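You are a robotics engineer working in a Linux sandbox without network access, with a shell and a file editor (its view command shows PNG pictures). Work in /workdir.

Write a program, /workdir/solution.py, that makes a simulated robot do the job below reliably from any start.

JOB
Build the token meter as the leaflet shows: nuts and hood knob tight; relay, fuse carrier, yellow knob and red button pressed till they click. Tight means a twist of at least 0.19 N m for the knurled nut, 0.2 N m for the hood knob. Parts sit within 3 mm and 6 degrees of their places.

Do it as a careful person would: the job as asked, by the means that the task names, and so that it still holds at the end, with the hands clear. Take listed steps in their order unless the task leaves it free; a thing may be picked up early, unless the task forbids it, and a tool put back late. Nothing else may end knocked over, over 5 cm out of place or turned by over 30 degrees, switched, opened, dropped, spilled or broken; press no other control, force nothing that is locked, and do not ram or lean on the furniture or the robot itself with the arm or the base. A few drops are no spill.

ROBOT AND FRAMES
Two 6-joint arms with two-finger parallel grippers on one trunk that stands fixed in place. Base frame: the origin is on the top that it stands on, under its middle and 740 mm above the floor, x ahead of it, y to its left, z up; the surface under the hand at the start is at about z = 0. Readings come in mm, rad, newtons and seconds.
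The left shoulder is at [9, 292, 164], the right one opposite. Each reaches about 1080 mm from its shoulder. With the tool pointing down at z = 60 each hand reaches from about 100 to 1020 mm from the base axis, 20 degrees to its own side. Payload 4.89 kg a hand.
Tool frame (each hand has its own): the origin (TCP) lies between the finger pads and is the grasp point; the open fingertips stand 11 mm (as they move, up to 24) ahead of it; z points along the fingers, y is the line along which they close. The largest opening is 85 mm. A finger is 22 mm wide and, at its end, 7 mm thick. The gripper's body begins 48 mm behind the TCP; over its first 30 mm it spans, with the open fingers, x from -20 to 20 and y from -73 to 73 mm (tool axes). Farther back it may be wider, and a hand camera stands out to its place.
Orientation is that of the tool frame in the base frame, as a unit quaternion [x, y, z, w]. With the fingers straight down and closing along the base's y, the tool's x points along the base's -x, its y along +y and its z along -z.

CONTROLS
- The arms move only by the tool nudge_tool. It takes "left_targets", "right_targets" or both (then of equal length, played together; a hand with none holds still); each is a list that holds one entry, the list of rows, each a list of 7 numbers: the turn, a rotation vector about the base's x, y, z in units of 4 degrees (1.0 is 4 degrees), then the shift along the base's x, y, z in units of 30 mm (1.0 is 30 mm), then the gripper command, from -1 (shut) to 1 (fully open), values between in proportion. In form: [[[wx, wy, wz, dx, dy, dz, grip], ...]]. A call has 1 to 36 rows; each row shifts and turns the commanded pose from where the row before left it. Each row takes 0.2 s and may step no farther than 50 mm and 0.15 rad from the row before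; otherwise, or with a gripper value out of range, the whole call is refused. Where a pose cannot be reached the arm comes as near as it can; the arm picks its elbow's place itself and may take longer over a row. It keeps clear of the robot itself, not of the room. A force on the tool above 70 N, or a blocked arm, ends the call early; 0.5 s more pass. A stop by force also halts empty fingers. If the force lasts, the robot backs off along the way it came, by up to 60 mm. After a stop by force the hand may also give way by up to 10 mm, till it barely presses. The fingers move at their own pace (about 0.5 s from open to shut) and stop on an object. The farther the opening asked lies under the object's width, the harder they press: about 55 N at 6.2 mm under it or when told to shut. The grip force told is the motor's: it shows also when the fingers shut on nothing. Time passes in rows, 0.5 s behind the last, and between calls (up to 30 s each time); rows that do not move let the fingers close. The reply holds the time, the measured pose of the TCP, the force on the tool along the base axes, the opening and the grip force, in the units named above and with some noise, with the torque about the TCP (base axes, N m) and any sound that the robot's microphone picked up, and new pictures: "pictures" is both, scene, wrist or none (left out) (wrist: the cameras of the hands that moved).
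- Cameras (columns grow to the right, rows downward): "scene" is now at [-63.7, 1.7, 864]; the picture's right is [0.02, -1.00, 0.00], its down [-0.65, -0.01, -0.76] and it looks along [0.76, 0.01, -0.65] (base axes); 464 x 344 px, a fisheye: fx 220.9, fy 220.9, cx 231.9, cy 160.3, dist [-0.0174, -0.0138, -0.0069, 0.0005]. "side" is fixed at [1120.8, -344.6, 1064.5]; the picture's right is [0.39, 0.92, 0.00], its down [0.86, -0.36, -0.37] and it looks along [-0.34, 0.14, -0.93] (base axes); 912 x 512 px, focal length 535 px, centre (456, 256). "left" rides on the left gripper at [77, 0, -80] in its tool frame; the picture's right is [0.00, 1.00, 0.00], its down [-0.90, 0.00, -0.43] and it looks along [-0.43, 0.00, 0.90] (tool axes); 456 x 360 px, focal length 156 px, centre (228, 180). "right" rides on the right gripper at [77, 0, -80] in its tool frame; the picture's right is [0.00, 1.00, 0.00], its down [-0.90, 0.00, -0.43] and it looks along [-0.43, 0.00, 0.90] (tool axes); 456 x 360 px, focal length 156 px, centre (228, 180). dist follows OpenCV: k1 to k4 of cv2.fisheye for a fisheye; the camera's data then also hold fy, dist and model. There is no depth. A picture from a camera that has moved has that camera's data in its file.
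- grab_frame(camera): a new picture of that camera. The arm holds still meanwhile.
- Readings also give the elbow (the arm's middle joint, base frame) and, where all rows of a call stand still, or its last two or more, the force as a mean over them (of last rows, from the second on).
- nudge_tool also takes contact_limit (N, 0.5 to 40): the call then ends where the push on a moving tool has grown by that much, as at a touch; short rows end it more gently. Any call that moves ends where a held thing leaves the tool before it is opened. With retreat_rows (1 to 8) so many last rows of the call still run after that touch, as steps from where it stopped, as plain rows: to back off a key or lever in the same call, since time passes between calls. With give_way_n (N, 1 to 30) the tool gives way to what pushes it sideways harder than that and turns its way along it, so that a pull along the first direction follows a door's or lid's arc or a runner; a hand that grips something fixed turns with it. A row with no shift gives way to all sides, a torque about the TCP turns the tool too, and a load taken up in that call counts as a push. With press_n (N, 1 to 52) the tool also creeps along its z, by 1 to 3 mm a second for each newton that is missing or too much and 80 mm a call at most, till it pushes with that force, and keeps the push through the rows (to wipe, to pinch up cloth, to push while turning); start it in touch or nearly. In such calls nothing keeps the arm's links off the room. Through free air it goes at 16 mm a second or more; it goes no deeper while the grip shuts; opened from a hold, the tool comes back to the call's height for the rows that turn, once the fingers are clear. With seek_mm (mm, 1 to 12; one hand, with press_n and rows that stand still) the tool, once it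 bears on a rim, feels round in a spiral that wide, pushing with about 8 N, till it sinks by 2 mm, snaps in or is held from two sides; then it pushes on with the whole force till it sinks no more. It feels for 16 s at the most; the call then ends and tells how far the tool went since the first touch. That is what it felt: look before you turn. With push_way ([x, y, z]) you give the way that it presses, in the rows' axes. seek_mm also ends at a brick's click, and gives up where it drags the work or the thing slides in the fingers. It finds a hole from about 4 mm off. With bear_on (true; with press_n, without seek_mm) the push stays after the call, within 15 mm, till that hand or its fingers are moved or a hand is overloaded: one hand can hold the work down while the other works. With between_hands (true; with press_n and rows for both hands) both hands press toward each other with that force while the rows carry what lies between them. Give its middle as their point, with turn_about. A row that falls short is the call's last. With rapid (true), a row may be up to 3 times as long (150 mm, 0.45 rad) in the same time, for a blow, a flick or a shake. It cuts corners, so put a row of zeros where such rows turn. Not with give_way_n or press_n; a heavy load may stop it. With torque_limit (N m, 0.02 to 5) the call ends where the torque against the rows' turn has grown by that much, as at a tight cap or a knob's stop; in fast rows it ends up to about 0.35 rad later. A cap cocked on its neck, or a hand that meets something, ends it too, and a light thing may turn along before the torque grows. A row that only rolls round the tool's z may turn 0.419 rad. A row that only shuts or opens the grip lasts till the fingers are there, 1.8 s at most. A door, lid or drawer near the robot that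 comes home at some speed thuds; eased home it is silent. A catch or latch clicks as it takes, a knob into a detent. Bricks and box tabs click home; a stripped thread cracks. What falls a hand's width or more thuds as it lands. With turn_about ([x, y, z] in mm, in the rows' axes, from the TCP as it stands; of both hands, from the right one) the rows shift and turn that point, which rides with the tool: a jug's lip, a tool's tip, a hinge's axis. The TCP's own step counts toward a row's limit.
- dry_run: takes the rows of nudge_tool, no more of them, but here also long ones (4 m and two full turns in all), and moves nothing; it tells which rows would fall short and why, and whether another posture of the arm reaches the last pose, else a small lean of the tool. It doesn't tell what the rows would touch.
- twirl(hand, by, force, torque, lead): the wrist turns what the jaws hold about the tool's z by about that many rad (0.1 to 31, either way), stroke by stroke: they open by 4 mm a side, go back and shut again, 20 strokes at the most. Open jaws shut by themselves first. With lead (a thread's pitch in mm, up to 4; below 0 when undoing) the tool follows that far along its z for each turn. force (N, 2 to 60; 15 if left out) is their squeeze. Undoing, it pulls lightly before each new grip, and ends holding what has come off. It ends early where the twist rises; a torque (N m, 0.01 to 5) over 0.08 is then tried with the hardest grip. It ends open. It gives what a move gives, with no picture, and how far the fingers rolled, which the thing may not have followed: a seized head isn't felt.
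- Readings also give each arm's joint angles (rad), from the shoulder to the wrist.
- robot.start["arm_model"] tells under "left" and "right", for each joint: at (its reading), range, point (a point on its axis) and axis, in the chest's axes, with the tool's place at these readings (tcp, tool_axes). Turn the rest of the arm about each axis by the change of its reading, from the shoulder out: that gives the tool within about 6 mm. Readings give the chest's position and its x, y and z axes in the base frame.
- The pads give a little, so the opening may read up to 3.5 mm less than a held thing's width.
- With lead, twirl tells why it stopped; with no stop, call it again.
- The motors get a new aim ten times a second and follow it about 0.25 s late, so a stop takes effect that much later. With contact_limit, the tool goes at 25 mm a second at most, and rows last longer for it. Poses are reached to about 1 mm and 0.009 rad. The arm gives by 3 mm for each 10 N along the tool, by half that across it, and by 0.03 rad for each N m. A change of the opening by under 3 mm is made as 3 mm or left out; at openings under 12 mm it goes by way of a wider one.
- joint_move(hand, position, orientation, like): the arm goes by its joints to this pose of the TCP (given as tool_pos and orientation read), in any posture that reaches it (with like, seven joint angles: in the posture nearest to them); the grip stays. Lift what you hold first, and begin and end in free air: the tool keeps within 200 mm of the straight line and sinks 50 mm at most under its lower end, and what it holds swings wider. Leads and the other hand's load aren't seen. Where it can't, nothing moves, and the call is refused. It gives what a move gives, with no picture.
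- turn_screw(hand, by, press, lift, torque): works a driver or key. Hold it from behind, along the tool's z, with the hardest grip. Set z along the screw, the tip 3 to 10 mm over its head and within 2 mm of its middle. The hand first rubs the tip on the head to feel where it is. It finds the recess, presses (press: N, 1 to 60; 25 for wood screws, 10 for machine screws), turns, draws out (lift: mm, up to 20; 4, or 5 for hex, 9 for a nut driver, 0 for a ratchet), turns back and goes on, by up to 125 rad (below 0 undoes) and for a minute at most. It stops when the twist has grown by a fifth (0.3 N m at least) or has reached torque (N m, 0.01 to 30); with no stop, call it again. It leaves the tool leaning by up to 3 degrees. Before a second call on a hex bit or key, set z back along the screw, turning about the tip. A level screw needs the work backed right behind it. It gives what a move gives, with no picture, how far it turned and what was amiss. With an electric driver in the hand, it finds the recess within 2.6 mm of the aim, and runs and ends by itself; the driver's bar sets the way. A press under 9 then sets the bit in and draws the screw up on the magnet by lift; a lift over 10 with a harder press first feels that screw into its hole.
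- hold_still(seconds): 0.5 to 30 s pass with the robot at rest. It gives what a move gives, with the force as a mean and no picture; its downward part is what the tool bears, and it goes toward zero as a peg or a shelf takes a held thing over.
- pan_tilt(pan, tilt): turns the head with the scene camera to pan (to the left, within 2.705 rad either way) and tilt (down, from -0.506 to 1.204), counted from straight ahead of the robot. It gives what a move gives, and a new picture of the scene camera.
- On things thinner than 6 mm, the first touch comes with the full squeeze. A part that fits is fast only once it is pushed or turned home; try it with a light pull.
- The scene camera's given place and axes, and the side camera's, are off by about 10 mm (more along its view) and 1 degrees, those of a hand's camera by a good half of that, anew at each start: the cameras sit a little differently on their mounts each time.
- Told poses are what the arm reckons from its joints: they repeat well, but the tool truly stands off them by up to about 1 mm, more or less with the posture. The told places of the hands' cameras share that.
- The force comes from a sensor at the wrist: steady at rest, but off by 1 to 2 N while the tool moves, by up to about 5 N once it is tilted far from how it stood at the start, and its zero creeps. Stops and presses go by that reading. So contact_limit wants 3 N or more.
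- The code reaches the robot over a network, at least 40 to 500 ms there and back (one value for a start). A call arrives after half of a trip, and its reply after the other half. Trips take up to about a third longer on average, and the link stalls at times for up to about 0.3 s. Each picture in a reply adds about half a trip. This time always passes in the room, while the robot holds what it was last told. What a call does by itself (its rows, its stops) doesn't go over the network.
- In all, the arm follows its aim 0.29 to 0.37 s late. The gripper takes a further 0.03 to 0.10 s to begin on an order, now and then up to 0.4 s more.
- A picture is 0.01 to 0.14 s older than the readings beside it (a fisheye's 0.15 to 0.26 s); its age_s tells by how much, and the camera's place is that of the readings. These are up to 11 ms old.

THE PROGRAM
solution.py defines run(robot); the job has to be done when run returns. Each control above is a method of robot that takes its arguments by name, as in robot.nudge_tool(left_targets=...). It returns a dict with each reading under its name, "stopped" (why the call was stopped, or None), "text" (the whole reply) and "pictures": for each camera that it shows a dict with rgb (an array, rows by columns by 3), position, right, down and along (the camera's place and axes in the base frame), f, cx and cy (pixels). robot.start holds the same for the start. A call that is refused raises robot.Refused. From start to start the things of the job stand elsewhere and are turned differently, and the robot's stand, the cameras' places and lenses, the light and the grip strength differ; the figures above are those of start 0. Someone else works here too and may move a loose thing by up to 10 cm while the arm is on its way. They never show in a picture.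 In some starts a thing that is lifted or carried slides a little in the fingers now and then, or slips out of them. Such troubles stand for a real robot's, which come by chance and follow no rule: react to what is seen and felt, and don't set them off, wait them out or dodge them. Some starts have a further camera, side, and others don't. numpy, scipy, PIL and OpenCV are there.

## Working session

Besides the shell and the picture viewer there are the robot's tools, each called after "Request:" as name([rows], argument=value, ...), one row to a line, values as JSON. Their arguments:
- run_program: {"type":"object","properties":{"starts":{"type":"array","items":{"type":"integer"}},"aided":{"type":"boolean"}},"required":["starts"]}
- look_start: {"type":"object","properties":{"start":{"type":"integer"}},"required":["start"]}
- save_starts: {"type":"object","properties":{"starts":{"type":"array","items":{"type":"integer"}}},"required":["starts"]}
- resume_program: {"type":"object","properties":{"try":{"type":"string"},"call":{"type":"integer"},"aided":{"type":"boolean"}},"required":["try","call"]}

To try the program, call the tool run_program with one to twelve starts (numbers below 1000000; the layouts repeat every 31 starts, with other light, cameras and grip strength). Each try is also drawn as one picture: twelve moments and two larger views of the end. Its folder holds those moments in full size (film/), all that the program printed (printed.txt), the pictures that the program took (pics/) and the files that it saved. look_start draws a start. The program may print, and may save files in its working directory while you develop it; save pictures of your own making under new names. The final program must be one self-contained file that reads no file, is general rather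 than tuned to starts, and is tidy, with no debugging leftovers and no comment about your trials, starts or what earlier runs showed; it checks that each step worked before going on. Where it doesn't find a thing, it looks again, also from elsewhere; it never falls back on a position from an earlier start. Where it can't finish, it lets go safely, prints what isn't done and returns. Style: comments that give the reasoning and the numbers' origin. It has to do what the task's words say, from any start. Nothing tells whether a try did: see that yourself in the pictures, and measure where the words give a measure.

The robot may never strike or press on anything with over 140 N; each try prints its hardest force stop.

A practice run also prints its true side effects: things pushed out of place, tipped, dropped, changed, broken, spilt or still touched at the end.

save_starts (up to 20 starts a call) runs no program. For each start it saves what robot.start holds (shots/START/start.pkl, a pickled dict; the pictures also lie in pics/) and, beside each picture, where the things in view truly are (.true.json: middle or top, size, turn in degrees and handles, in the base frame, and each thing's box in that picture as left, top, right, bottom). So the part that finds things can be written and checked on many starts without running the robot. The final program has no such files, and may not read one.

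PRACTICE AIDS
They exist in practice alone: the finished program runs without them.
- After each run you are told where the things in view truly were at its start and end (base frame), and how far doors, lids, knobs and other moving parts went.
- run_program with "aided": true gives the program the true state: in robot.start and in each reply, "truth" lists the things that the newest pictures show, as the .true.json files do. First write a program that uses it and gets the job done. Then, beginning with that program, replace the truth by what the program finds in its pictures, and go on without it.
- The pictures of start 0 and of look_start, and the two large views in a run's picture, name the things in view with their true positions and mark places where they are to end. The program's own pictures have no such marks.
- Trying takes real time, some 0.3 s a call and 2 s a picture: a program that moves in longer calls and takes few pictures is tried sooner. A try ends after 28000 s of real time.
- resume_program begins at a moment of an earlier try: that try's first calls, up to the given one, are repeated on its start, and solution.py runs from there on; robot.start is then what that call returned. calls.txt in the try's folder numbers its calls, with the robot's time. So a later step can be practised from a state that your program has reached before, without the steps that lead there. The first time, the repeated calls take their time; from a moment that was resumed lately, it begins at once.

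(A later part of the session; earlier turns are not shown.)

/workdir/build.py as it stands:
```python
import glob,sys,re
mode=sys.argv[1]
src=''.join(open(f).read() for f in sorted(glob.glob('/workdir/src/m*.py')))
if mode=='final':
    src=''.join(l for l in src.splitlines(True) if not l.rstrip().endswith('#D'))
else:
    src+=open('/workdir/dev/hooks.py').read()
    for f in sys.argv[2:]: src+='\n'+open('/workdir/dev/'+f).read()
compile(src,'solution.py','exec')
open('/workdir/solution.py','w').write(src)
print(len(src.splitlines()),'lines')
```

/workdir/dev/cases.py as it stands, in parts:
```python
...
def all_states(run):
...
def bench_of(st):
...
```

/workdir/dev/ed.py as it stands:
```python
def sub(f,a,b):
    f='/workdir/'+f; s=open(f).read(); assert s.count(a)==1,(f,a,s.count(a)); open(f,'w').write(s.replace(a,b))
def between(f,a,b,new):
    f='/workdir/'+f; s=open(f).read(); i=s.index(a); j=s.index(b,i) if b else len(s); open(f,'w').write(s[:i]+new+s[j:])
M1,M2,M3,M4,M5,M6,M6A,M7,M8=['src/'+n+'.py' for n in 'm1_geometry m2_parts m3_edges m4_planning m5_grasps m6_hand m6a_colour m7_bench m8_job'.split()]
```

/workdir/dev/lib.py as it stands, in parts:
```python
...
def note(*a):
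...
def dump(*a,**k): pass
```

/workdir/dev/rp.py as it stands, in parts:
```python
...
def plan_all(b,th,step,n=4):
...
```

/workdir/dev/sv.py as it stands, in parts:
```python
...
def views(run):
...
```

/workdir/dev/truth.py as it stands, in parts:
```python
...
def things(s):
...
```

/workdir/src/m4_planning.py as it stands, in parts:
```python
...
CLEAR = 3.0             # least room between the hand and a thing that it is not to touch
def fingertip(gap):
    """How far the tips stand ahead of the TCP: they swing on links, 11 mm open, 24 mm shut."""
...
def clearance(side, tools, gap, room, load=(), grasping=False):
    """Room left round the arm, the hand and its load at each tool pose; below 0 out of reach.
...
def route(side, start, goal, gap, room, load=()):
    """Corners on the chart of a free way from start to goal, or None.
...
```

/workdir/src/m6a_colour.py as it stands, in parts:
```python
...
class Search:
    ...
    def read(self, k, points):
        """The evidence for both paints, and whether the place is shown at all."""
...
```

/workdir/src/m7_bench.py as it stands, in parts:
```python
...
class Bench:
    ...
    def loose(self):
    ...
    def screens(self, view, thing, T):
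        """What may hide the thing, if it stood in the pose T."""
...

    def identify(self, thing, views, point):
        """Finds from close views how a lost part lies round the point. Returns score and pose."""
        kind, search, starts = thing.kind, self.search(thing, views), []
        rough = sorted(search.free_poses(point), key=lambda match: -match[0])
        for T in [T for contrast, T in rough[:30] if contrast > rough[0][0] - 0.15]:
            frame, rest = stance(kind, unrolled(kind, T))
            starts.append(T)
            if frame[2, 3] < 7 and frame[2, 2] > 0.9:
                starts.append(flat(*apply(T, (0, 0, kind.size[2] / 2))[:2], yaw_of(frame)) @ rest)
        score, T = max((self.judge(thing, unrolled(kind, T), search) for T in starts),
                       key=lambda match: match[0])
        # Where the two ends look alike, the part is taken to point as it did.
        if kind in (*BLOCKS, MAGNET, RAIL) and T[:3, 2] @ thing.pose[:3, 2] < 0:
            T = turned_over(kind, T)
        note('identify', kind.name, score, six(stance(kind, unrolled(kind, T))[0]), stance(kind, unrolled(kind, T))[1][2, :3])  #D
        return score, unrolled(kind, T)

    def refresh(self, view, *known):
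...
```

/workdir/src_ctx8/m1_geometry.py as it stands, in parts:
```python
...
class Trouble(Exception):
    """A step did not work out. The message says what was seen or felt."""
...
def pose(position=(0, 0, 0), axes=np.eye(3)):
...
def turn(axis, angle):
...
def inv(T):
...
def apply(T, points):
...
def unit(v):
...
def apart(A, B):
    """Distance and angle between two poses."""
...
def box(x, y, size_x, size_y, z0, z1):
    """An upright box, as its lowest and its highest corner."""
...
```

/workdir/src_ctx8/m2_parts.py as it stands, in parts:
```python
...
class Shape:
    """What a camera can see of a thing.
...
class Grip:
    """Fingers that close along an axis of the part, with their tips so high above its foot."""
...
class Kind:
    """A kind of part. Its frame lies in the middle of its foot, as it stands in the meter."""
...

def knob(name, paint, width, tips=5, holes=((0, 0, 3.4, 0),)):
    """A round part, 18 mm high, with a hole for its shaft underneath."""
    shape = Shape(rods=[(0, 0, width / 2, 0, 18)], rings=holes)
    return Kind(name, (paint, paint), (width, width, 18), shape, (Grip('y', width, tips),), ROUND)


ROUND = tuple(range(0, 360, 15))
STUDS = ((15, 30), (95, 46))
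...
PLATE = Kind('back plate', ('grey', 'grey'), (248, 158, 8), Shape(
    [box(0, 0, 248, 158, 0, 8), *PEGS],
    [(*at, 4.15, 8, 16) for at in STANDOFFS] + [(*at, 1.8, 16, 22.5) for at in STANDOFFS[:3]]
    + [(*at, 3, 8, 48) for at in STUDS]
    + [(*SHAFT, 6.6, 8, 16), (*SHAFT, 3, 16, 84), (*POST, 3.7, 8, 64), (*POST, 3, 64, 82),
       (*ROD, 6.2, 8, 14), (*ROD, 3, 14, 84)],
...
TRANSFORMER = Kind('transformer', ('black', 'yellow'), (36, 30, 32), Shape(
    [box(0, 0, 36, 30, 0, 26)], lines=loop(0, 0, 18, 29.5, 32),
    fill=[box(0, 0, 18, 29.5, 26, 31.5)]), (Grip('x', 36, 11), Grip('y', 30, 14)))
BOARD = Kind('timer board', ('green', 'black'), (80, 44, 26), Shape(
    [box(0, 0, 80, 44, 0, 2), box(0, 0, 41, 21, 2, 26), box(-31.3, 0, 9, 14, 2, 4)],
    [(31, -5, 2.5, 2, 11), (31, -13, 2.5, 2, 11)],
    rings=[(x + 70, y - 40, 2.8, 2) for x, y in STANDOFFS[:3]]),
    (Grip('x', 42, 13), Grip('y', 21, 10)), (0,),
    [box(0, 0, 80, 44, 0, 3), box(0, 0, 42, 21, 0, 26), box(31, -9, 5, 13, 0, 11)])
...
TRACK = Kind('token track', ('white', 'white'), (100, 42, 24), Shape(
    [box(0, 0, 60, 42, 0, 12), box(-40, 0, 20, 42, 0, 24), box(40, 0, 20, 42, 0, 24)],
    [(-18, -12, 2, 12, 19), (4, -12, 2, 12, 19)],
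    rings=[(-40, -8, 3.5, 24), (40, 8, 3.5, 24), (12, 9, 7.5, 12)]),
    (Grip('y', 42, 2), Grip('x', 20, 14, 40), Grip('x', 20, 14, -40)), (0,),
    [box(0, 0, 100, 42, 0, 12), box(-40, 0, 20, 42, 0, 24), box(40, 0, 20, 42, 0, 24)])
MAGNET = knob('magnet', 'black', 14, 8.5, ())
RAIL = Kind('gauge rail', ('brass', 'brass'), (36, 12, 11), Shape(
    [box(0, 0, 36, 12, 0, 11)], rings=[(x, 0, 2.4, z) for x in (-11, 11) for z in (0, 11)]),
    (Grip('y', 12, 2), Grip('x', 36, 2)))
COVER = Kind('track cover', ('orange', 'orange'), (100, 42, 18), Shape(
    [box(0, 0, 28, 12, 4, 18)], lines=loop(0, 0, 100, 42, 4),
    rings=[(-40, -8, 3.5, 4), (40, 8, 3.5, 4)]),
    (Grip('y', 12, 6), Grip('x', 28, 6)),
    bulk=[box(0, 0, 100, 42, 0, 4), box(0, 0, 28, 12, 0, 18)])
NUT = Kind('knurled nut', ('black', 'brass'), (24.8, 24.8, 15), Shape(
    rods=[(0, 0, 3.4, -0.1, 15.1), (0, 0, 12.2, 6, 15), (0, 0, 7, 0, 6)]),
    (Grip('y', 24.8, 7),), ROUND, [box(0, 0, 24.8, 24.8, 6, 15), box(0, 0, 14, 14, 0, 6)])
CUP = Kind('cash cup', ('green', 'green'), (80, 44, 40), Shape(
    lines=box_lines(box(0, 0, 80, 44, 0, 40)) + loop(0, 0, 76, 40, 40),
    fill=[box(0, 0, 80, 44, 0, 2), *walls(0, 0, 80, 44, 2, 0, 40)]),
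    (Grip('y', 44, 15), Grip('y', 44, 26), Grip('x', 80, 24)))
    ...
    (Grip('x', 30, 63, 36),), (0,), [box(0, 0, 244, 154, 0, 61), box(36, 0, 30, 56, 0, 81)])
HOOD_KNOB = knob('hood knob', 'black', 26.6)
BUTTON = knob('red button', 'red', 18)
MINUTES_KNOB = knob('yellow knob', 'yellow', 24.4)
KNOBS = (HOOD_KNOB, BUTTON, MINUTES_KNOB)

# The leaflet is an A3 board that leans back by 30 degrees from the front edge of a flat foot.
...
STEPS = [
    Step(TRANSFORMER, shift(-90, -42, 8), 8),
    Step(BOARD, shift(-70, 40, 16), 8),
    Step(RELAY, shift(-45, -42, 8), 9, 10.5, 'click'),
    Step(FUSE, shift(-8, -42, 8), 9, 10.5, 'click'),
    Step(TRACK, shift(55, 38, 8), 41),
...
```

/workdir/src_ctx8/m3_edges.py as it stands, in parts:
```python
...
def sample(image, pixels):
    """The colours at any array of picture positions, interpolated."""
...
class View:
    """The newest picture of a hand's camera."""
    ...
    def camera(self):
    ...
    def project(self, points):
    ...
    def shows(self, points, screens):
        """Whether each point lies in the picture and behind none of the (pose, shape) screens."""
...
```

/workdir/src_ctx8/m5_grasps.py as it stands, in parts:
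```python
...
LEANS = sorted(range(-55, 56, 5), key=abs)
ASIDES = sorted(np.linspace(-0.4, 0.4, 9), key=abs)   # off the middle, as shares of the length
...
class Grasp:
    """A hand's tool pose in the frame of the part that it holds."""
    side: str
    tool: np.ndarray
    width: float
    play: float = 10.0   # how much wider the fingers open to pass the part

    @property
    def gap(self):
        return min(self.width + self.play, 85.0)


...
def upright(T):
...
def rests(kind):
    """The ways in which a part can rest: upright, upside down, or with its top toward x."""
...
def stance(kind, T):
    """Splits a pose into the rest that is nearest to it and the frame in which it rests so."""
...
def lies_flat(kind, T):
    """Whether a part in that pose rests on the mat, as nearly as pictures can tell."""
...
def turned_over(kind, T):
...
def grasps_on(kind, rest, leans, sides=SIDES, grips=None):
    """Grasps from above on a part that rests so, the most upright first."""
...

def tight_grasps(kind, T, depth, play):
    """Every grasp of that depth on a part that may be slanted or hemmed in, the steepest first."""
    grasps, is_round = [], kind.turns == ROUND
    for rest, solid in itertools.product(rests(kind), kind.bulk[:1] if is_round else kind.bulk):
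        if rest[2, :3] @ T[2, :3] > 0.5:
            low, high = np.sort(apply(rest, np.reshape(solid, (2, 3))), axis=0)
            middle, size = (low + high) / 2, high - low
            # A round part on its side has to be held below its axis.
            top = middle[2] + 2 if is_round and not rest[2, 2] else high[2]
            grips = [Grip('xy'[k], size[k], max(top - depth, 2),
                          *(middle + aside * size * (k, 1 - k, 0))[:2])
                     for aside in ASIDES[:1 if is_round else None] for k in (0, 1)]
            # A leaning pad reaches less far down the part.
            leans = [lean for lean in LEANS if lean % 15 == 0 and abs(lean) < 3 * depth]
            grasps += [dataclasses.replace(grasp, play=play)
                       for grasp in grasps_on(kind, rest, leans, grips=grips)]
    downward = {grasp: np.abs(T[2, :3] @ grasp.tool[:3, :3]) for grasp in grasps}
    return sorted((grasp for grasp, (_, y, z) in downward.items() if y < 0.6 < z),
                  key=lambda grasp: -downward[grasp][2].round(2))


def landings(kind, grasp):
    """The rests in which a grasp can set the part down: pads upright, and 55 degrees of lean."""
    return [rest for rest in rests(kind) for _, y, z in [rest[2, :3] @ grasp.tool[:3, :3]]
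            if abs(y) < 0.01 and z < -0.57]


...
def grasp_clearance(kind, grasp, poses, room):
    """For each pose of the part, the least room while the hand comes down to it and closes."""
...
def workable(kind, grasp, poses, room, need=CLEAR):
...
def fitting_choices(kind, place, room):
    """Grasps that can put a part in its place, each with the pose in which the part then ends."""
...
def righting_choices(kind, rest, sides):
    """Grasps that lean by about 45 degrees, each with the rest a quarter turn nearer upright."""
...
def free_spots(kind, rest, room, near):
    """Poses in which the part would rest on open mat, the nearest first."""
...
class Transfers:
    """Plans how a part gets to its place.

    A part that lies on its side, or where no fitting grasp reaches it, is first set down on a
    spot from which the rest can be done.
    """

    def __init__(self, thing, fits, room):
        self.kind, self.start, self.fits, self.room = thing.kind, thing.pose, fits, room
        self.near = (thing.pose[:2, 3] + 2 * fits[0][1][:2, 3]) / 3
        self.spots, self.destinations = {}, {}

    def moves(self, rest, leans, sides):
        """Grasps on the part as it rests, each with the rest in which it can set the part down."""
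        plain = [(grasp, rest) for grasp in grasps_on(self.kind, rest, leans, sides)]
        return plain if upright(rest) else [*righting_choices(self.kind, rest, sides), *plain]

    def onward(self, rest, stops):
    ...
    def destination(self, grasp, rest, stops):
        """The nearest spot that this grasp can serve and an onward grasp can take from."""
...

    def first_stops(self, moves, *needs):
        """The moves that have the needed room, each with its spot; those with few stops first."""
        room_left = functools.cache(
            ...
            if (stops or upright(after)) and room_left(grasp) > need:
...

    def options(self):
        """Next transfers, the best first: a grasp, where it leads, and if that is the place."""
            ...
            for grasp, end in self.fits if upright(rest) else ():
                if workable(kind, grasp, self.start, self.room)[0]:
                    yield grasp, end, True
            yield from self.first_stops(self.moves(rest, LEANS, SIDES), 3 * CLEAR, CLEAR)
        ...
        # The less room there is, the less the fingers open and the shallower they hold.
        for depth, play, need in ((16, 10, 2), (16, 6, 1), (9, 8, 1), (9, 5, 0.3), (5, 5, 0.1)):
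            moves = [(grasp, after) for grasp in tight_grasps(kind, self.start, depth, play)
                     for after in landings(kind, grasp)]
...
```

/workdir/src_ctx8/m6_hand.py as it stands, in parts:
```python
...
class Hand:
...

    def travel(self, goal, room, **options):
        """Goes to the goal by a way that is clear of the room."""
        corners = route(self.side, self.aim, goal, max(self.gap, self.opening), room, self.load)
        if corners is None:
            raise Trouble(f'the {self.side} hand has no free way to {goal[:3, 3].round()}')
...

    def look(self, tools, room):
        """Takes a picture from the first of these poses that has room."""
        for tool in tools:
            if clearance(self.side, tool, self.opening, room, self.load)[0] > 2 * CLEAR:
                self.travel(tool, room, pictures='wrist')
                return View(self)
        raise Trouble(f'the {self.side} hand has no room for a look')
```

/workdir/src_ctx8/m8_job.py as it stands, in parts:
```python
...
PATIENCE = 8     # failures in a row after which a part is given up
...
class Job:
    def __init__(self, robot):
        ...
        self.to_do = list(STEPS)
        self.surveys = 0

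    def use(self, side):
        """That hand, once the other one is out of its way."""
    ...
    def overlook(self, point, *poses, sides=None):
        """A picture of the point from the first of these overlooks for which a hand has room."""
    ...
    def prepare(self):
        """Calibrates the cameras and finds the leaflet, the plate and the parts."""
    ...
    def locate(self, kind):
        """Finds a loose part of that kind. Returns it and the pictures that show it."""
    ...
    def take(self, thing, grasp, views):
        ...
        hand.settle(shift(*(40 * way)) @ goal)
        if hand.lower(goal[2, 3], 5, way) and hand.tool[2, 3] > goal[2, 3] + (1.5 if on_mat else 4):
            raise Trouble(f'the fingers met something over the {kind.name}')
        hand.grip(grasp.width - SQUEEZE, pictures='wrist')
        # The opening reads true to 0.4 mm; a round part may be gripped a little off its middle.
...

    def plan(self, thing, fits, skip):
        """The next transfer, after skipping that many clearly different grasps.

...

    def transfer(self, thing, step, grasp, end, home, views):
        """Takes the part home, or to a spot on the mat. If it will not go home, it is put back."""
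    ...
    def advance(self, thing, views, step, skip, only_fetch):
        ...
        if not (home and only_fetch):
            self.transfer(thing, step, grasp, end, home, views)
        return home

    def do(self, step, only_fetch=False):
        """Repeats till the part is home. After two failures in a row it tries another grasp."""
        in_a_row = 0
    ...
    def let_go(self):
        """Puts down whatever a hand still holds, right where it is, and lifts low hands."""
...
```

```bash
cd /workdir/dev; export OMP_NUM_THREADS=1 OPENBLAS_NUM_THREADS=1; tail -n +25 /tmp/a.txt; pgrep -af id2.py; (timeout 560 python3 id2.py 021_start115 021_start114:807,827 > /tmp/b.txt 2>&1 &) ; timeout 400 python3 id2.py 021_start111 021_start112 021_start114 neg kinds=magnet,knob,cover,transformer 2>&1 | awk '{for(i=1;i<=NF;i++) if ($i ~ /^n[0-9]$/) printf "%s:%s ",$1,$(i+1)}'; echo; cat /tmp/b.txt
```

```text
112:145 relay n4 1.53 tilt 90 flat 21s | true tilt 90 d 1.5
112:174 relay n4 1.64 tilt 0 flat 21s | true tilt 0 d 0.6
112:284 e carrier n4 1.76 tilt 179  13s | true tilt 180 d 1.8
112:304 e carrier n4 1.79 tilt 180 flat 16s | true tilt 179 d 0.8
112:663 ack cover n4 1.84 tilt 12  10s | true tilt 12 d 1.5
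112:683 ack cover n4 1.72 tilt 0 flat 12s | true tilt 0 d 1.2
112:854 ack cover n4 1.84 tilt 1 flat 12s | true tilt 0 d 1.0
112:1045 ack cover n4 1.76 tilt 0 flat 13s | true tilt 0 d 1.3
112:1238 ack cover n4 1.75 tilt 0 flat 13s | true tilt 0 d 1.5
111:61:0.07 111:733:0.01 111:744:0.05 111:757:0.19 111:790:0.29 111:795:0.30 111:801:0.39 111:814:0.22 111:825:0.32 111:838:0.40 111:844:0.13 111:850:0.37 111:866:0.14 111:871:0.51 111:876:0.15 111:893:0.31 111:938:0.16 111:1480:0.06 111:1485:0.01 111:1490:0.09 111:1508:0.30 111:1521:0.28 111:1531:0.31 111:1543:0.01 111:1548:0.10 111:1554:0.13 111:1580:0.01 111:1591:0.15 111:1610:0.00 111:1639:0.29 112:403:0.17 112:408:0.15 112:413:0.06 112:425:0.40 112:430:0.38 112:435:0.40 112:449:0.11 112:454:0.34 112:459:0.09 112:496:0.46 112:501:0.30 112:569:0.32 112:574:0.15 114:913:0.51 114:918:0.48 114:923:0.50 
115:72 mer board n4 1.70 tilt 0 flat 59s | true tilt 0 d 0.7
115:142 relay n4 1.79 tilt 0 flat 22s | true tilt 0 d 0.9
115:194 e carrier n4 2.02 tilt 90 flat 18s | true tilt 90 d 0.7
115:263 e carrier n4 2.21 tilt 180 flat 18s | true tilt 180 d 0.7
115:417 auge rail n4 1.92 tilt 40  13s | true tilt 139 d 0.6
115:440 auge rail n4 2.26 tilt 0 flat 15s | true tilt 180 d 0.7
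115:529 urled nut n4 1.68 tilt 179  6s | true tilt 180 d 0.7
115:549 urled nut n4 1.92 tilt 180 flat 6s | true tilt 179 d 0.5
115:836 cash cup n4 1.76 tilt 89 flat 48s | true tilt 90 d 1.6
115:1167 llow knob n4 1.92 tilt 0  4s | true tilt 0 d 0.8
115:1187 llow knob n4 2.27 tilt 0 flat 5s | true tilt 0 d 0.7
114:807 auge rail n4 2.03 tilt 90  13s | true tilt 90 d 0.7
```

```bash
cd /workdir/dev; export OMP_NUM_THREADS=1 OPENBLAS_NUM_THREADS=1; grep -h -E "identify magnet (1|2)" ../runs/021_start11*/log.txt | cut -c1-100; python3 v2.py 021_start115:440:inspect:666.5,-132.3,6,24:3 021_start113:546:inspect:915.5,-179.5,6,24:3 021_start111:917:inspect:738,-82,26,18:4 021_start114:761:inspect:743,-433.8,9,18:2 021_start110:283:inspect:818.4,-316.1,15,24:3 021_start110:334:inspect:789.8,-314.1,15,24:3  021_start112:145:inspect:909.8,-407.8,10,26:3 021_start110:124:inspect:865.7,-377.6,6,24:3
```

```text
[763] identify magnet 1.92 [ 906.6  -459.97   -0.29    0.     -0.   -166.52] [0. 0. 1.]
[917] identify magnet 1.41 [738.06 -75.17  19.15  34.28 -34.93  84.06] [-1.  0.  0.]
[465] identify magnet 2.0 [1007.92   -4.54    0.     -0.     -0.   -134.97] [0. 0. 1.]
[761] identify magnet 2.21 [ 743.07 -433.84   -0.38    0.     -0.    161.81] [0. 0. 1.]
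```

View /workdir/pics/m.png

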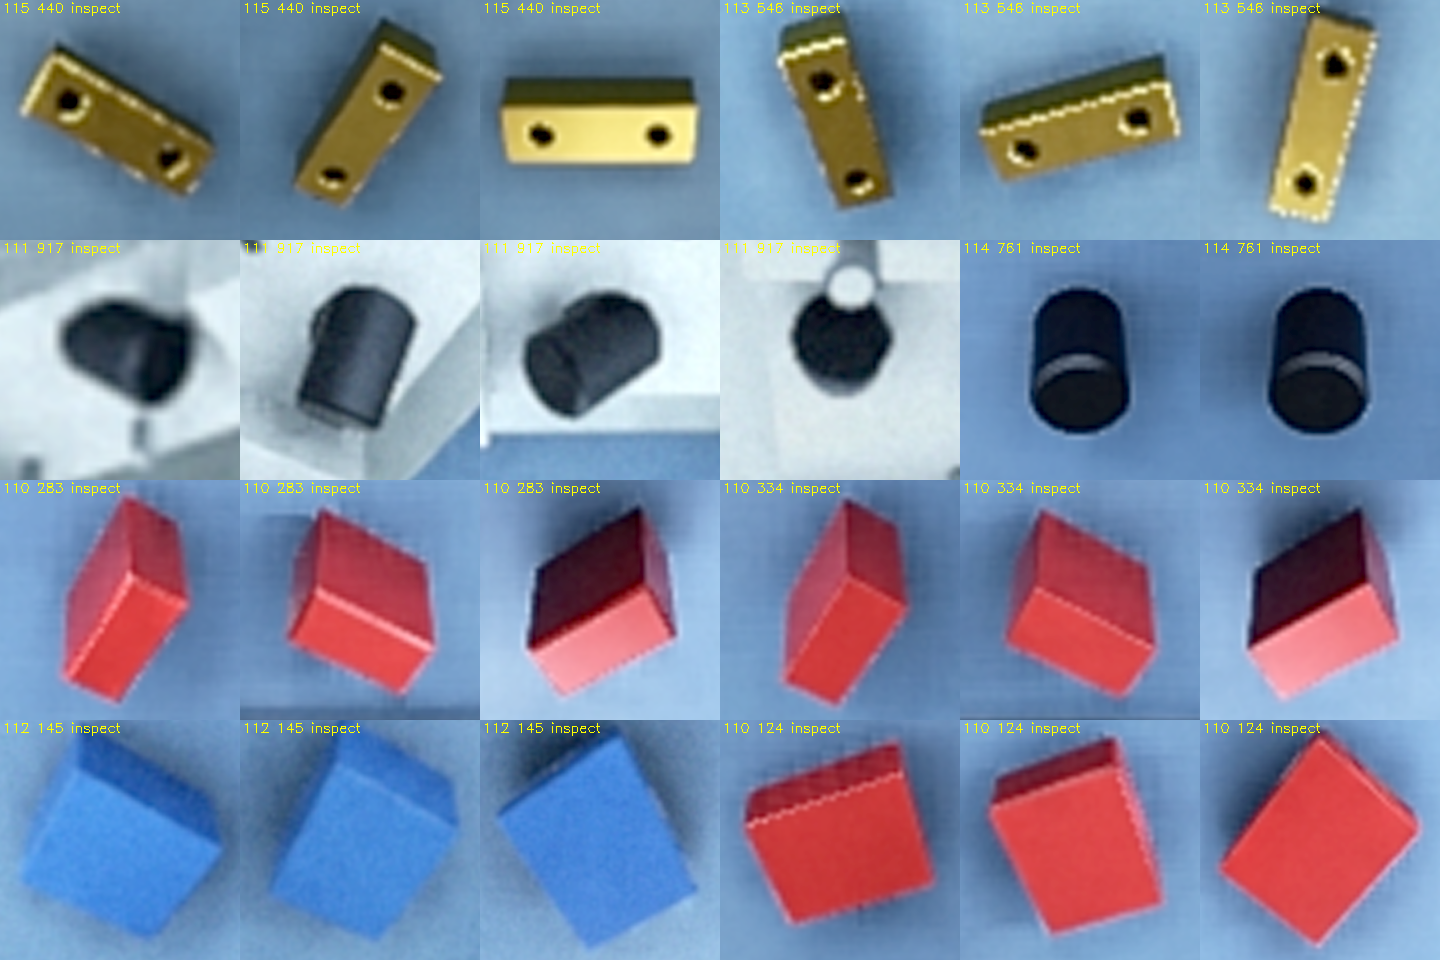

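```bash
cd /workdir/dev; export OMP_NUM_THREADS=1 OPENBLAS_NUM_THREADS=1; python3 - <<'E'
from ed import *
sub(M2,"""    [box(0, 0, 100, 42, 0, 12), box(-40, 0, 20, 42, 0, 24), box(40, 0, 20, 42, 0, 24)])
MAGNET""","""    [box(0, 0, 100, 42, 0, 12), box(-40, 0, 20, 42, 0, 24), box(40, 0, 20, 42, 0, 24),
     box(-18, -12, 4, 4, 12, 19), box(4, -12, 4, 4, 12, 19)])
MAGNET""")
sub(M2,"KNOBS = (HOOD_KNOB, BUTTON, MINUTES_KNOB)\n","")
sub(M5,"""    play: float = 10.0   # how much wider the fingers open to pass the part
""","""    play: float = 10.0   # how much wider the fingers open to pass the part
    slack: float = 1.5   # how much higher they may stop and still hold it
""")
between(M5,"def tight_grasps(","def landings(","""def tight_grasps(kind, T, depth, play):
    \"\"\"Every grasp of that depth on a part that may be slanted or hemmed in, the steepest first.\"\"\"
    grasps, is_round = [], kind.turns == ROUND
    # A leaning pad reaches less far down the part.
    leans = [lean for lean in LEANS if lean % 15 == 0 and abs(lean) < 3 * depth]
    for rest, solid in itertools.product(rests(kind), kind.bulk[:1] if is_round else kind.bulk):
        low, high = np.sort(apply(rest, np.reshape(solid, (2, 3))), axis=0)
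        middle, size = (low + high) / 2, high - low
        if rest[2, :3] @ T[2, :3] > 0.5 and np.median(size) > 11.5:
            # A round part on its side has to be held below its axis.
            top = middle[2] + 2 if is_round and not rest[2, 2] else high[2]
            tips = max(top - depth, 2)
            grips = [Grip('xy'[k], size[k], tips, *(middle + aside * size * (k, 1 - k, 0))[:2])
                     for aside in ASIDES[:1 if is_round else None] for k in (0, 1)]
            grasps += [dataclasses.replace(grasp, play=play, slack=max(top - tips - 4, 1))
                       for grasp in grasps_on(kind, rest, leans, grips=grips)]
    downward = {grasp: np.abs(T[2, :3] @ grasp.tool[:3, :3]) for grasp in grasps}
    return sorted((grasp for grasp, (_, y, z) in downward.items() if y < 0.6 < z),
                  key=lambda grasp: -downward[grasp][2].round(2))


""")
sub(M5,"""    spot from which the rest can be done.
    \"\"\"

    def __init__(self, thing, fits, room):
        self.kind, self.start, self.fits, self.room = thing.kind, thing.pose, fits, room
""","""    spot from which the rest can be done. The tool poses to avoid are those of failed grasps.
    \"\"\"

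    def __init__(self, thing, fits, room, avoid=()):
        self.kind, self.start, self.fits, self.room = thing.kind, thing.pose, fits, room
        self.avoid = avoid
""")
between(M5,"    def first_stops(","    def options(","""    def room_for(self, grasp):
        \"\"\"The room for a grasp on the part as it lies; none if much the same has failed.\"\"\"
        tool = self.start @ grasp.tool
        if any(apart(tool, other)[0] < 5 and np.abs(np.diag(inv(tool) @ other)).min() > 0.93
               for other in self.avoid):
            return -1
        return grasp_clearance(self.kind, grasp, self.start, self.room)[0]

    def first_stops(self, moves, *needs):
        \"\"\"The moves that have the needed room, each with its spot; those with few stops first.\"\"\"
        room_for = functools.cache(self.room_for)
        for stops, need, (grasp, after) in itertools.product(range(3), needs, moves):
            if (stops or upright(after)) and room_for(grasp) > need:
                spot = self.destination(grasp, after, stops)
                if spot is not None:
                    yield grasp, spot, False

""")
sub(M5,"                if workable(kind, grasp, self.start, self.room)[0]:\n","                if self.room_for(grasp) > CLEAR:\n")
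sub(M5,"((16, 10, 2), (16, 6, 1), (9, 8, 1), (9, 5, 0.3), (5, 5, 0.1))","""((16, 10, 2), (16, 6, 1), (9, 8, 1), (9, 5, 0.3), (6, 5, 0.3),
                                  (4, 5, 0.1))""")
between(M8,"    def plan(self","    def transfer(","""    def plan(self, thing, fits):
        \"\"\"The next transfer.

        Only if there is no other may the elbow pass the leaflet more closely, or a grasp that
        has failed be tried again.
        \"\"\"
        for avoid, spare in itertools.product((self.misses, ()), (0, -5)):
            room = self.bench.room(thing, spare=spare)
            for option in Transfers(thing, fits, room, avoid).options():
                return option
        raise Trouble(f'no hand can bring the {thing.kind.name} to its place')

""")
E
grep -n "skip\|in_a_row" ../src/m8_job.py
```

```text
412:    def advance(self, thing, views, step, skip, only_fetch):
428:        grasp, end, home = self.plan(thing, fits, skip)
436:        in_a_row = 0
440:                if in_a_row and step.kind is not HOOD:
443:                if self.advance(thing, views, step, in_a_row // 2, only_fetch):
445:                in_a_row = 0
457:                in_a_row += 1
458:                if in_a_row == PATIENCE:
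```

```bash
cd /workdir/dev; export OMP_NUM_THREADS=1 OPENBLAS_NUM_THREADS=1; python3 id2.py 021_start113:1071,748 021_start115:1167,1187,529 021_start111:1503,1696 show | cut -c1-120;  python3 v2.py 021_start113:1071:inspect:756.2,21.3,9,24:3 021_start115:1187:inspect:793.6,-340.7,9,24:3 021_start111:1503:inspect:775,-149,83,24:4 021_start115:529:inspect:731.2,-117.4,44,24:2 
```

```text
113:748 urled nut n3 1.89 tilt 90 flat 4s | true tilt 90 d 1.6
     1.89 contrast 0.65 (0.00) share 0.70 stray 0.15 [ 903.1 -102.2   12.4] up [1. 0. 0.] flat
     1.45 contrast 0.52 (0.00) share 0.49 stray 0.13 [ 903.3 -108.    12.5] up [1. 0. 0.] flat
     1.37 contrast 0.54 (0.00) share 0.37 stray 0.08 [ 903.6 -103.8   14.5] up [ 0.76  0.   -0.65] 
     1.33 contrast 0.55 (0.57) share 0.37 stray 0.11 [ 903.1 -104.4   12.1] up [ 0.9   0.   -0.43] 
     1.16 contrast 0.48 (0.00) share 0.39 stray 0.20 [ 903.5 -108.     9.2] up [0.72 0.   0.69] 
113:1071 hood knob n4 1.55 tilt 0 flat 6s | true tilt 0 d 0.8
     1.55 contrast 0.44 (0.00) share 0.64 stray 0.01 [756.2  21.3   8.9] up [0. 0. 1.] flat
     1.48 contrast 0.44 (0.00) share 0.58 stray 0.00 [756.2  21.3   8.9] up [ 0.  0. -1.] flat
     0.81 contrast 0.37 (3.57) share 0.31 stray 0.05 [756.8  20.9  10.3] up [0.96 0.   0.29] 
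     0.78 contrast 0.28 (0.00) share 0.22 stray 0.04 [757.2  17.5  13.3] up [1. 0. 0.] flat
     0.78 contrast 0.37 (3.99) share 0.28 stray 0.04 [756.8  21.    9.9] up [ 0.96  0.   -0.3 ] 
115:529 urled nut n4 1.68 tilt 179  5s | true tilt 180 d 0.7
     1.68 contrast 0.49 (0.00) share 0.77 stray 0.05 [ 731.3 -117.2   44.6] up [ 0.02  0.   -1.  ] 
     1.37 contrast 0.47 (0.00) share 0.81 stray 0.39 [ 731.3 -117.3   38.6] up [0.02 0.   1.  ] 
     1.25 contrast 0.48 (0.00) share 0.42 stray 0.12 [ 729.9 -118.6   43.6] up [ 0.61  0.   -0.79] 
     1.17 contrast 0.45 (0.00) share 0.44 stray 0.17 [ 733.8 -116.4   43.5] up [ 0.78  0.   -0.62] 
     1.10 contrast 0.43 (0.00) share 0.40 stray 0.17 [ 734.4 -119.2   43.2] up [ 0.91  0.   -0.41] 
115:1167 llow knob n4 1.92 tilt 0  5s | true tilt 0 d 0.8
     1.92 contrast 0.62 (0.00) share 0.81 stray 0.12 [ 789.5 -255.4   78.2] up [0. 0. 1.] 
     1.88 contrast 0.62 (0.00) share 0.72 stray 0.07 [ 789.6 -255.3   78.1] up [ 0.01  0.   -1.  ] 
     1.18 contrast 0.52 (0.00) share 0.31 stray 0.18 [ 789.7 -255.1   78.6] up [1.   0.   0.05] 
     1.18 contrast 0.55 (0.00) share 0.26 stray 0.18 [ 788.6 -256.3   81.2] up [ 0.89  0.   -0.45] 
     1.18 contrast 0.55 (0.00) share 0.29 stray 0.21 [ 788.3 -256.4   81.4] up [0.89 0.   0.46] 
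115:1187 llow knob n4 2.27 tilt 0 flat 5s | true tilt 0 d 0.7
     2.27 contrast 0.76 (0.00) share 0.86 stray 0.16 [ 793.6 -340.7    9.3] up [0. 0. 1.] flat
     2.27 contrast 0.76 (0.00) share 0.79 stray 0.10 [ 793.6 -340.7    9.3] up [ 0.  0. -1.] flat
     1.39 contrast 0.69 (0.36) share 0.23 stray 0.20 [ 792.4 -341.    12.9] up [ 0.91  0.   -0.41] 
     1.39 contrast 0.70 (0.45) share 0.28 stray 0.26 [ 792.5 -341.2   13. ] up [0.9  0.   0.43] 
     1.28 contrast 0.65 (0.00) share 0.19 stray 0.25 [ 793.4 -339.5   12. ] up [1. 0. 0.] flat
111:1503 hood knob n4 1.42 tilt 91  5s | true tilt 90 d 0.9
     1.42 contrast 0.57 (0.00) share 0.56 stray 0.28 [ 775.4 -149.3   82.3] up [ 1.    0.   -0.02] 
     0.95 contrast 0.50 (0.00) share 0.30 stray 0.34 [ 775.8 -148.3   82.7] up [ 0.31  0.   -0.95] 
     0.88 contrast 0.48 (0.00) share 0.24 stray 0.32 [ 775.2 -147.2   84.2] up [ 0.62  0.   -0.79] 
     0.81 contrast 0.48 (0.00) share 0.26 stray 0.42 [ 775.9 -148.4   82.2] up [ 0.6  0.  -0.8] 
     0.79 contrast 0.49 (0.00) share 0.32 stray 0.51 [ 775.8 -148.2   82.7] up [0.31 0.   0.95] 
111:1696 llow knob n2 1.92 tilt 0 flat 2s | true tilt 0 d 0.6
     1.92 contrast 0.59 (0.00) share 0.82 stray 0.11 [1014.6 -151.     9. ] up [0. 0. 1.] flat
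     1.86 contrast 0.59 (0.00) share 0.72 stray 0.09 [1014.6 -151.     9.1] up [ 0.  0. -1.] flat
     1.50 contrast 0.55 (0.00) share 0.42 stray 0.07 [1013.2 -153.    12.2] up [1. 0. 0.] flat
     1.40 contrast 0.58 (3.28) share 0.50 stray 0.08 [1014.7 -151.2    9.7] up [ 0.94  0.   -0.34] 
     1.25 contrast 0.57 (4.71) share 0.56 stray 0.22 [1011.4 -150.8    8.7] up [0.68 0.   0.74] 
```

View /workdir/pics/m.png

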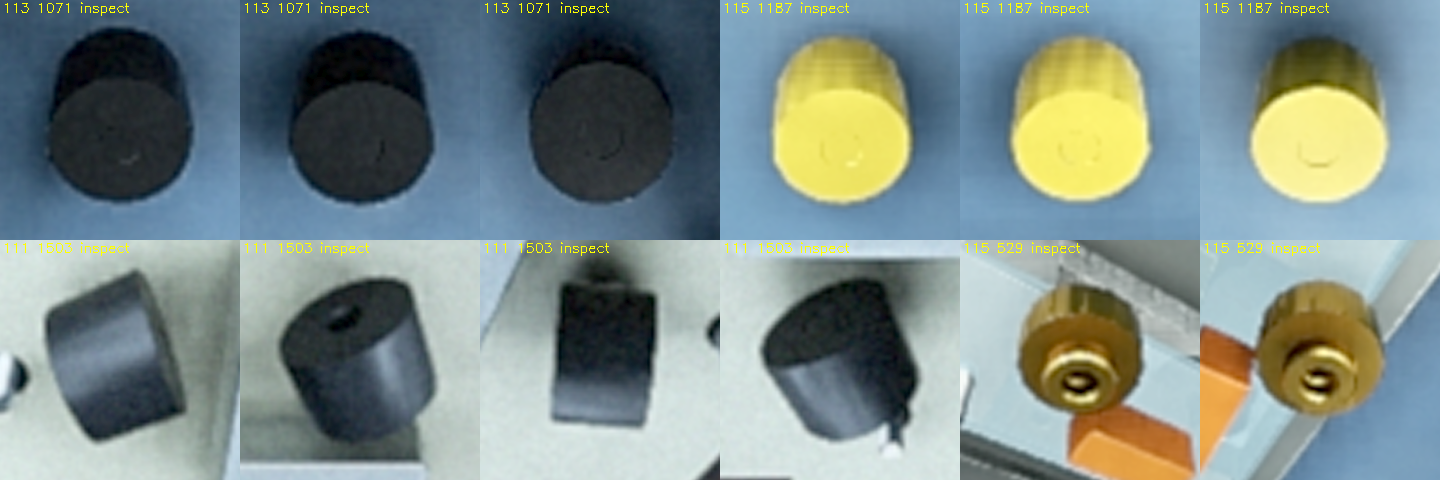

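```bash
cd /workdir/dev; export OMP_NUM_THREADS=1 OPENBLAS_NUM_THREADS=1; python3 - <<'E'
from ed import *
between(M2,"def knob(","ROUND = tuple","""def cylinder(name, paint, width, tips=5):
    \"\"\"A round part, 18 mm high.\"\"\"
    return Kind(name, (paint, paint), (width, width, 18), Shape(rods=[(0, 0, width / 2, 0, 18)]),
                (Grip('y', width, tips),), ROUND)


""")
sub(M2,"knob('magnet', 'black', 14, 8.5, ())","cylinder('magnet', 'black', 14, 8.5)")
sub(M2,"""HOOD_KNOB = knob('hood knob', 'black', 26.6)
BUTTON = knob('red button', 'red', 18)
MINUTES_KNOB = knob('yellow knob', 'yellow', 24.4)
""","""HOOD_KNOB = cylinder('hood knob', 'black', 26.6)
BUTTON = cylinder('red button', 'red', 18)
MINUTES_KNOB = cylinder('yellow knob', 'yellow', 24.4)
KNOBS = (HOOD_KNOB, BUTTON, MINUTES_KNOB)
""")
sub(M7,"""    def identify(self""","""    def hole_shade(self, thing, T, views):
        \"\"\"How much darker the middle of a knob's foot is than the face round it.

        A plain face stays under 0.1 and the hole for the shaft passes 0.2, so an end that no view
        shows counts as 0.15.
        \"\"\"
        circle = np.array([turn('z', angle)[:3, 0] for angle in range(0, 360, 15)])
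        shades = []
        for view in views:
            facing = unit(apply(inv(T), view.camera[:3, 3]))[2] < -0.4
            if facing and view.shows(T[None, :3, 3], self.screens(view, thing, T)).all():
                middle, face = (sample(view.rgb, view.project(apply(T, radius * circle))).mean(-1)
                                for radius in (1.8, 6.5))
                shades.append(1 - (np.quantile(middle, 0.25) + 10) / (np.median(face) + 10))
        note('hole', np.array(shades))  #D
        return np.mean(shades or 0.15)

    def identify(self""")
sub(M7,"""            T = turned_over(kind, T)
        note('identify'""","""            T = turned_over(kind, T)
        if kind in KNOBS:
            T = max(T, turned_over(kind, T), key=lambda end: self.hole_shade(thing, end, views))
        note('identify'""")
sub(M6,"""            if clearance(self.side, tool, self.opening, room, self.load)[0] > 2 * CLEAR:
                self.travel(tool, room, pictures='wrist')
                return View(self)
""","""            if (clearance(self.side, tool, self.opening, room, self.load)[0] > 2 * CLEAR
                    and self.way_to(tool, room)):
                self.travel(tool, room, pictures='wrist')
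                return View(self)
""")
sub(M6,"""    def travel(self, goal, room, **options):
        \"\"\"Goes to the goal by a way that is clear of the room.\"\"\"
        corners = route(self.side, self.aim, goal, max(self.gap, self.opening), room, self.load)
""","""    def way_to(self, goal, room):
        return route(self.side, self.aim, goal, max(self.gap, self.opening), room, self.load)

    def travel(self, goal, room, **options):
        \"\"\"Goes to the goal by a way that is clear of the room.\"\"\"
        corners = self.way_to(goal, room)
""")
sub(M6,"first of these poses that has room.","first of these poses that it can get to.")
sub(M8,"""        self.surveys = 0
""","""        self.surveys = 0
        self.misses = []   # the tool poses of the grasps that failed since the last good one
""")
sub(M8,"""        for avoid, spare in itertools.product((self.misses, ()), (0, -5)):
""","""        # On the open mat a single miss is chance, and no fault of the grasp.
        chance = len(self.misses) < 2 and lies_flat(thing.kind, thing.pose)
        for avoid, spare in itertools.product(([] if chance else self.misses, []), (0, -5)):
""")
sub(M8,"views, step, skip, only_fetch)","views, step, only_fetch)")
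sub(M8,"self.plan(thing, fits, skip)","self.plan(thing, fits)")
sub(M8,"step, in_a_row // 2, only_fetch)","step, only_fetch)")
sub(M8,"""            self.transfer(thing, step, grasp, end, home, views)
        return home
""","""            self.misses.append(thing.pose @ grasp.tool)
            self.transfer(thing, step, grasp, end, home, views)
            self.misses = []
        return home
""")
sub(M8,"Repeats till the part is home. After two failures in a row it tries another grasp.","Repeats till the part is home. After any trouble it looks afresh at meter and part.")
sub(M8,"hand.tool[2, 3] > goal[2, 3] + (1.5 if on_mat else 4):\n            raise Trouble(f'the fingers met something over the {kind.name}')\n","""hand.tool[2, 3] > goal[2, 3] + grasp.slack:
            raise Trouble(f'the fingers met something over the {kind.name}')
""")
E
python3 - <<'E' 2>&1 | grep -v lead
import sys; sys.argv=['x','021_start113:1071','021_start115:1167,1187','021_start111:1503,1696']
import cases; cases.VERBOSE[0]=True
exec(open('id2.py').read())
E
cat > rp4.py <<'E'
from cases import *
from rp import plan_all
for a in sys.argv[1:]:
    run,c=a.split(':'); st=[s for s in all_states(run) if s['what']=='hunt' and s['calls']==int(c)][0]
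    b=bench_of(st); th=b.things[st['thing']]; W=[v for v in views(run) if v.d['tag']=='inspect' and v.d['call']==int(c)]
    sc,th.pose=b.identify(th,W,st['point']); print(a,th.kind.name,round(sc,2),plan_all(b,th,STEPS[st['k']],5),flush=True)
E
python3 rp4.py 021_start114:807 021_start111:917 021_start111:1503 021_start110:405; python3 rp.py | sed -n 3,4p
```

```text
hole []
hole [ 0.09 -0.    0.01 -0.  ]
identify hood knob 1.55 [756.2   21.28  -0.1   -0.     0.   165.68] [0. 0. 1.]
113:1071 hood knob n4 1.55 tilt 0 flat 5s | true tilt 0 d 0.8
hole [ 0.    0.01 -0.   -0.01]
hole []
identify yellow knob 1.94 [ 789.57 -255.33   69.14    0.11   -0.17   45.51] [0. 0. 1.]
115:1167 llow knob n4 1.94 tilt 0  4s | true tilt 0 d 0.9
hole [0.01 0.   0.   0.  ]
hole []
identify yellow knob 2.29 [ 793.56 -340.72    0.31   -0.      0.    150.05] [0. 0. 1.]
115:1187 llow knob n4 2.29 tilt 0 flat 5s | true tilt 0 d 0.7
hole [0.57]
hole [-0.06]
identify hood knob 1.39 [ 775.48 -149.46   68.98   -0.81    0.54  112.73] [-1.  0.  0.]
111:1503 hood knob n4 1.39 tilt 91  4s | true tilt 90 d 0.9
hole []
hole [0.02 0.  ]
identify yellow knob 1.92 [1014.58 -151.01    0.05    0.      0.    -74.99] [0. 0. 1.]
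111:1696 llow knob n2 1.92 tilt 0 flat 2s | true tilt 0 d 0.6
021_start114:807 gauge rail 2.03  r14 w11 p5 (3s)>667,-395,0 r45 w36 p10 (0s)>640,-340,1 r0 w12 p10 (0s)
021_start111:917 magnet 1.63  FAIL(1s)
021_start111:1503 hood knob 1.39  r1 w27 p6 (0s)>760,-301,0 r45 w27 p10 (0s)>790,-310,1 r0 w27 p10 (0s)
021_start110:405 token track 1.51  r45 w24 p10 (2s)>628,-100,0 r45 w42 p10 (0s)>670,-310,1 r0 w42 p10 (0s)
020_start108 gauge rail 1.95 [ 838.65 -332.56    6.27] [-0.   -1.    0.04] True  r2 w36 p10 (0s)>850,-304,0 r45 w36 p10 (0s)>910,-220,1 r0 w12 p10 (0s)
020_start108 gauge rail 0.96 [ 775.02 -321.36   11.18] [ 0.27 -0.07  0.96] False  r19 w36 p10 (1s)>670,-130,1 r0 w12 p10 (0s)
```

```bash
cd /workdir/dev; export OMP_NUM_THREADS=1 OPENBLAS_NUM_THREADS=1; cat > rp5.py <<'E'
from cases import *
run,c=sys.argv[1].split(':'); st=[s for s in all_states(run) if s['what']=='hunt' and s['calls']==int(c)][0]
b=bench_of(st); th=b.things[st['thing']]; W=[v for v in views(run) if v.d['tag']=='inspect' and v.d['call']==int(c)]; kind=th.kind
sc,th.pose=b.identify(th,W,st['point']); P=inv(b.plate.pose); print(apply(P,th.middle()),(P@th.pose)[:3,2],[(t.kind.name,apply(P,t.middle())) for t in b.things if apart(t.pose,th.pose)[0]<90])
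room=b.room(th)
for depth,play in ((16,6),(9,5),(6,5),(4,5)):
    G=tight_grasps(kind,th.pose,depth,play); c=[grasp_clearance(kind,g,th.pose,room)[0] for g in G]
    print(depth,play,len(G))
    for i in np.argsort(c)[::-1][:3]:
        T=P@th.pose@G[i].tool; print('   ',round(c[i],2),G[i].width,len(landings(kind,G[i])),'tip',apply(T,(0,0,fingertip(G[i].gap))),'y',T[:3,1],'z',T[:3,2])
E
python3 rp5.py 021_start111:917
```

```text
[70.01 47.19 24.18] [ 0.72 -0.01  0.7 ] [('back plate', array([-0., -0.,  4.])), ('token track', array([54.92, 38.05, 20.  ])), ('magnet', array([70.01, 47.19, 24.18]))]
16 6 240
    0.6 14.0 2 tip [65.5  47.25 20.86] y [ 0.02  1.   -0.  ] z [-0.01 -0.   -1.  ]
    0.6 14.0 2 tip [65.5  47.25 20.86] y [-0.02 -1.    0.  ] z [-0.01 -0.   -1.  ]
    0.0 14.0 1 tip [65.1  47.26 19.41] y [ 0.2   0.96 -0.19] z [-0.72  0.01 -0.7 ]
9 5 120
    0.0 14.0 1 tip [70.09 47.18 24.27] y [ 0.2   0.96 -0.19] z [-0.72  0.01 -0.7 ]
    0.0 14.0 1 tip [70.09 47.18 24.27] y [ 0.36  0.86 -0.36] z [-0.72  0.01 -0.7 ]
    0.0 14.0 1 tip [70.09 47.18 24.27] y [ 0.5   0.7  -0.51] z [-0.72  0.01 -0.7 ]
6 5 120
    0.0 14.0 1 tip [72.24 47.15 26.36] y [ 0.2   0.96 -0.19] z [-0.72  0.01 -0.7 ]
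    0.0 14.0 1 tip [72.24 47.15 26.36] y [ 0.36  0.86 -0.36] z [-0.72  0.01 -0.7 ]
    0.0 14.0 1 tip [72.24 47.15 26.36] y [ 0.5   0.7  -0.51] z [-0.72  0.01 -0.7 ]
4 5 60
    0.0 14.0 1 tip [73.67 47.13 27.76] y [ 0.2   0.96 -0.19] z [-0.72  0.01 -0.7 ]
    0.0 14.0 1 tip [73.67 47.13 27.76] y [ 0.36  0.86 -0.36] z [-0.72  0.01 -0.7 ]
    0.0 14.0 1 tip [73.67 47.13 27.76] y [ 0.5   0.7  -0.51] z [-0.72  0.01 -0.7 ]
```

```bash
cd /workdir/dev; export OMP_NUM_THREADS=1 OPENBLAS_NUM_THREADS=1; python3 - <<'E'
from ed import *
sub(M5,"""    # A leaning pad reaches less far down the part.
    leans = [lean for lean in LEANS if lean % 15 == 0 and abs(lean) < 3 * depth]
""","""    leans = [lean for lean in LEANS if lean % 15 == 0]
""")
between(M5,"        for depth, play, need in (","            moves = [(grasp","""        for depth, play, need in ((16, 10, 2), (16, 6, 1), (12, 6, 1), (9, 6, 1),
                                  (12, 5, 0.2), (9, 5, 0.2), (6, 5, 0.2), (4, 5, 0.1)):
""")
E
python3 rp4.py 021_start114:807 021_start111:917 021_start111:1503 021_start110:405 021_start115:417,  2>&1 | head -4
cat > flip.py <<'E'
# ---- DEV: turns parts upside down and rights them again
def _build(self):
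    self.prepare(); b=self.bench
    groups=[(MINUTES_KNOB,MAGNET,CUP,COVER),(HOOD_KNOB,RAIL,TRANSFORMER,TRACK),(BUTTON,NUT,BOARD)]
    k=GROUP[int(round(self.hands['right'].robot.start['right_tool_pos'][0]*10))%len(GROUP)]
    k=min(range(3),key=lambda g:sum(t.pose[0,3]>960 for t in b.loose() if t.kind in groups[g])+(g!=k)*.5)
    for kind in groups[k]+groups[(k+1)%3][:2]:
        step=next(s for s in STEPS if s.kind is kind); step=dataclasses.replace(step,base=PLATE,finish='set')
        note('FLIP',kind.name); dump(self)
        try:
            self.do(step,only_fetch=True)
            thing,views=self.locate(kind); real=thing.pose
            for n in range(2):
                rest=stance(kind,thing.pose)[1]; room=b.room(thing); fits=list(fitting_choices(kind,b.plate.pose@step.place,b.room(*b.things)))
                tr=Transfers(thing,fits,room); done=False
                for grasp,after in righting_choices(kind,rests(kind)[1] if n==0 else rest,['right']) if n==0 or True else ():
                    if n==0: grasp=Grasp('right',turned_over(kind,np.eye(4))@grasp.tool,grasp.width); after=after@inv(turned_over(kind,np.eye(4)))
                    else: break
                    if tr.room_for(grasp)>3:
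                        spots=free_spots(kind,after,room,thing.pose[:2,3]); spots=spots[:600][workable(kind,grasp,spots[:600],room,12)]
                        for spot in spots:
                            back=turned_over(kind,spot); r2=stance(kind,back)[1]
                            for g2,a2 in righting_choices(kind,r2,['right']):
                                g2=Grasp('right',turned_over(kind,np.eye(4))@g2.tool,g2.width); a2=a2@inv(turned_over(kind,np.eye(4)))
                                if workable(kind,g2,spot,room,9)[0]:
                                    s2=free_spots(kind,a2,room,spot[:2,3])[:600]; s2=s2[workable(kind,g2,s2,room,9)]
                                    if len(s2): done=True; break
                            if done: break
                    if done: break
                if not done: note('NO FLIP'); break
                self.transfer(thing,step,grasp,spot,False,views)
                thing,views=self.locate(kind)
                note('FLIP second',thing.pose[2,:3],spot[2,:3])
                self.transfer(thing,step,g2,s2[0],False,views)
                break
            thing.lost=True
        except Trouble as t:
            note('FLIP trouble',t); self.let_go()
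            for th in b.loose():
                if th.kind is kind: th.lost=True
        try: self.do(step,only_fetch=True); note('FLIP righted',kind.name)
        except Trouble as t: note('GAVE UP',t); print('GAVE UP',t)
        th=next(t for t in b.loose() if t.kind is kind); self.overlook(th.pose[:2,3],[200])
        note('TRUTH',[(t['name'],t['centre'],t['tilt']) for t in self.hands['right'].robot.truth if math.dist(t['centre'][:2],th.pose[:2,3])<20])
Job.build=_build; GROUP=[0,1,2]; PATIENCE=4
E
cd ..; python3 build.py dev flip.py
```

```text
021_start114:807 gauge rail 2.03  r14 w11 p5 (6s)>667,-395,0 r45 w36 p10 (0s)>640,-340,1 r0 w12 p10 (0s)
021_start111:917 magnet 1.63  r1 w14 p5 (3s)>640,-109,0 r45 w14 p10 (0s)>670,-100,1 r0 w14 p10 (0s)
021_start111:1503 hood knob 1.39  r1 w27 p6 (0s)>760,-301,0 r45 w27 p10 (0s)>790,-310,1 r0 w27 p10 (0s)
021_start110:405 token track 1.51  r45 w24 p10 (2s)>628,-100,0 r45 w42 p10 (0s)>670,-310,1 r0 w42 p10 (0s)
2140 lines
```

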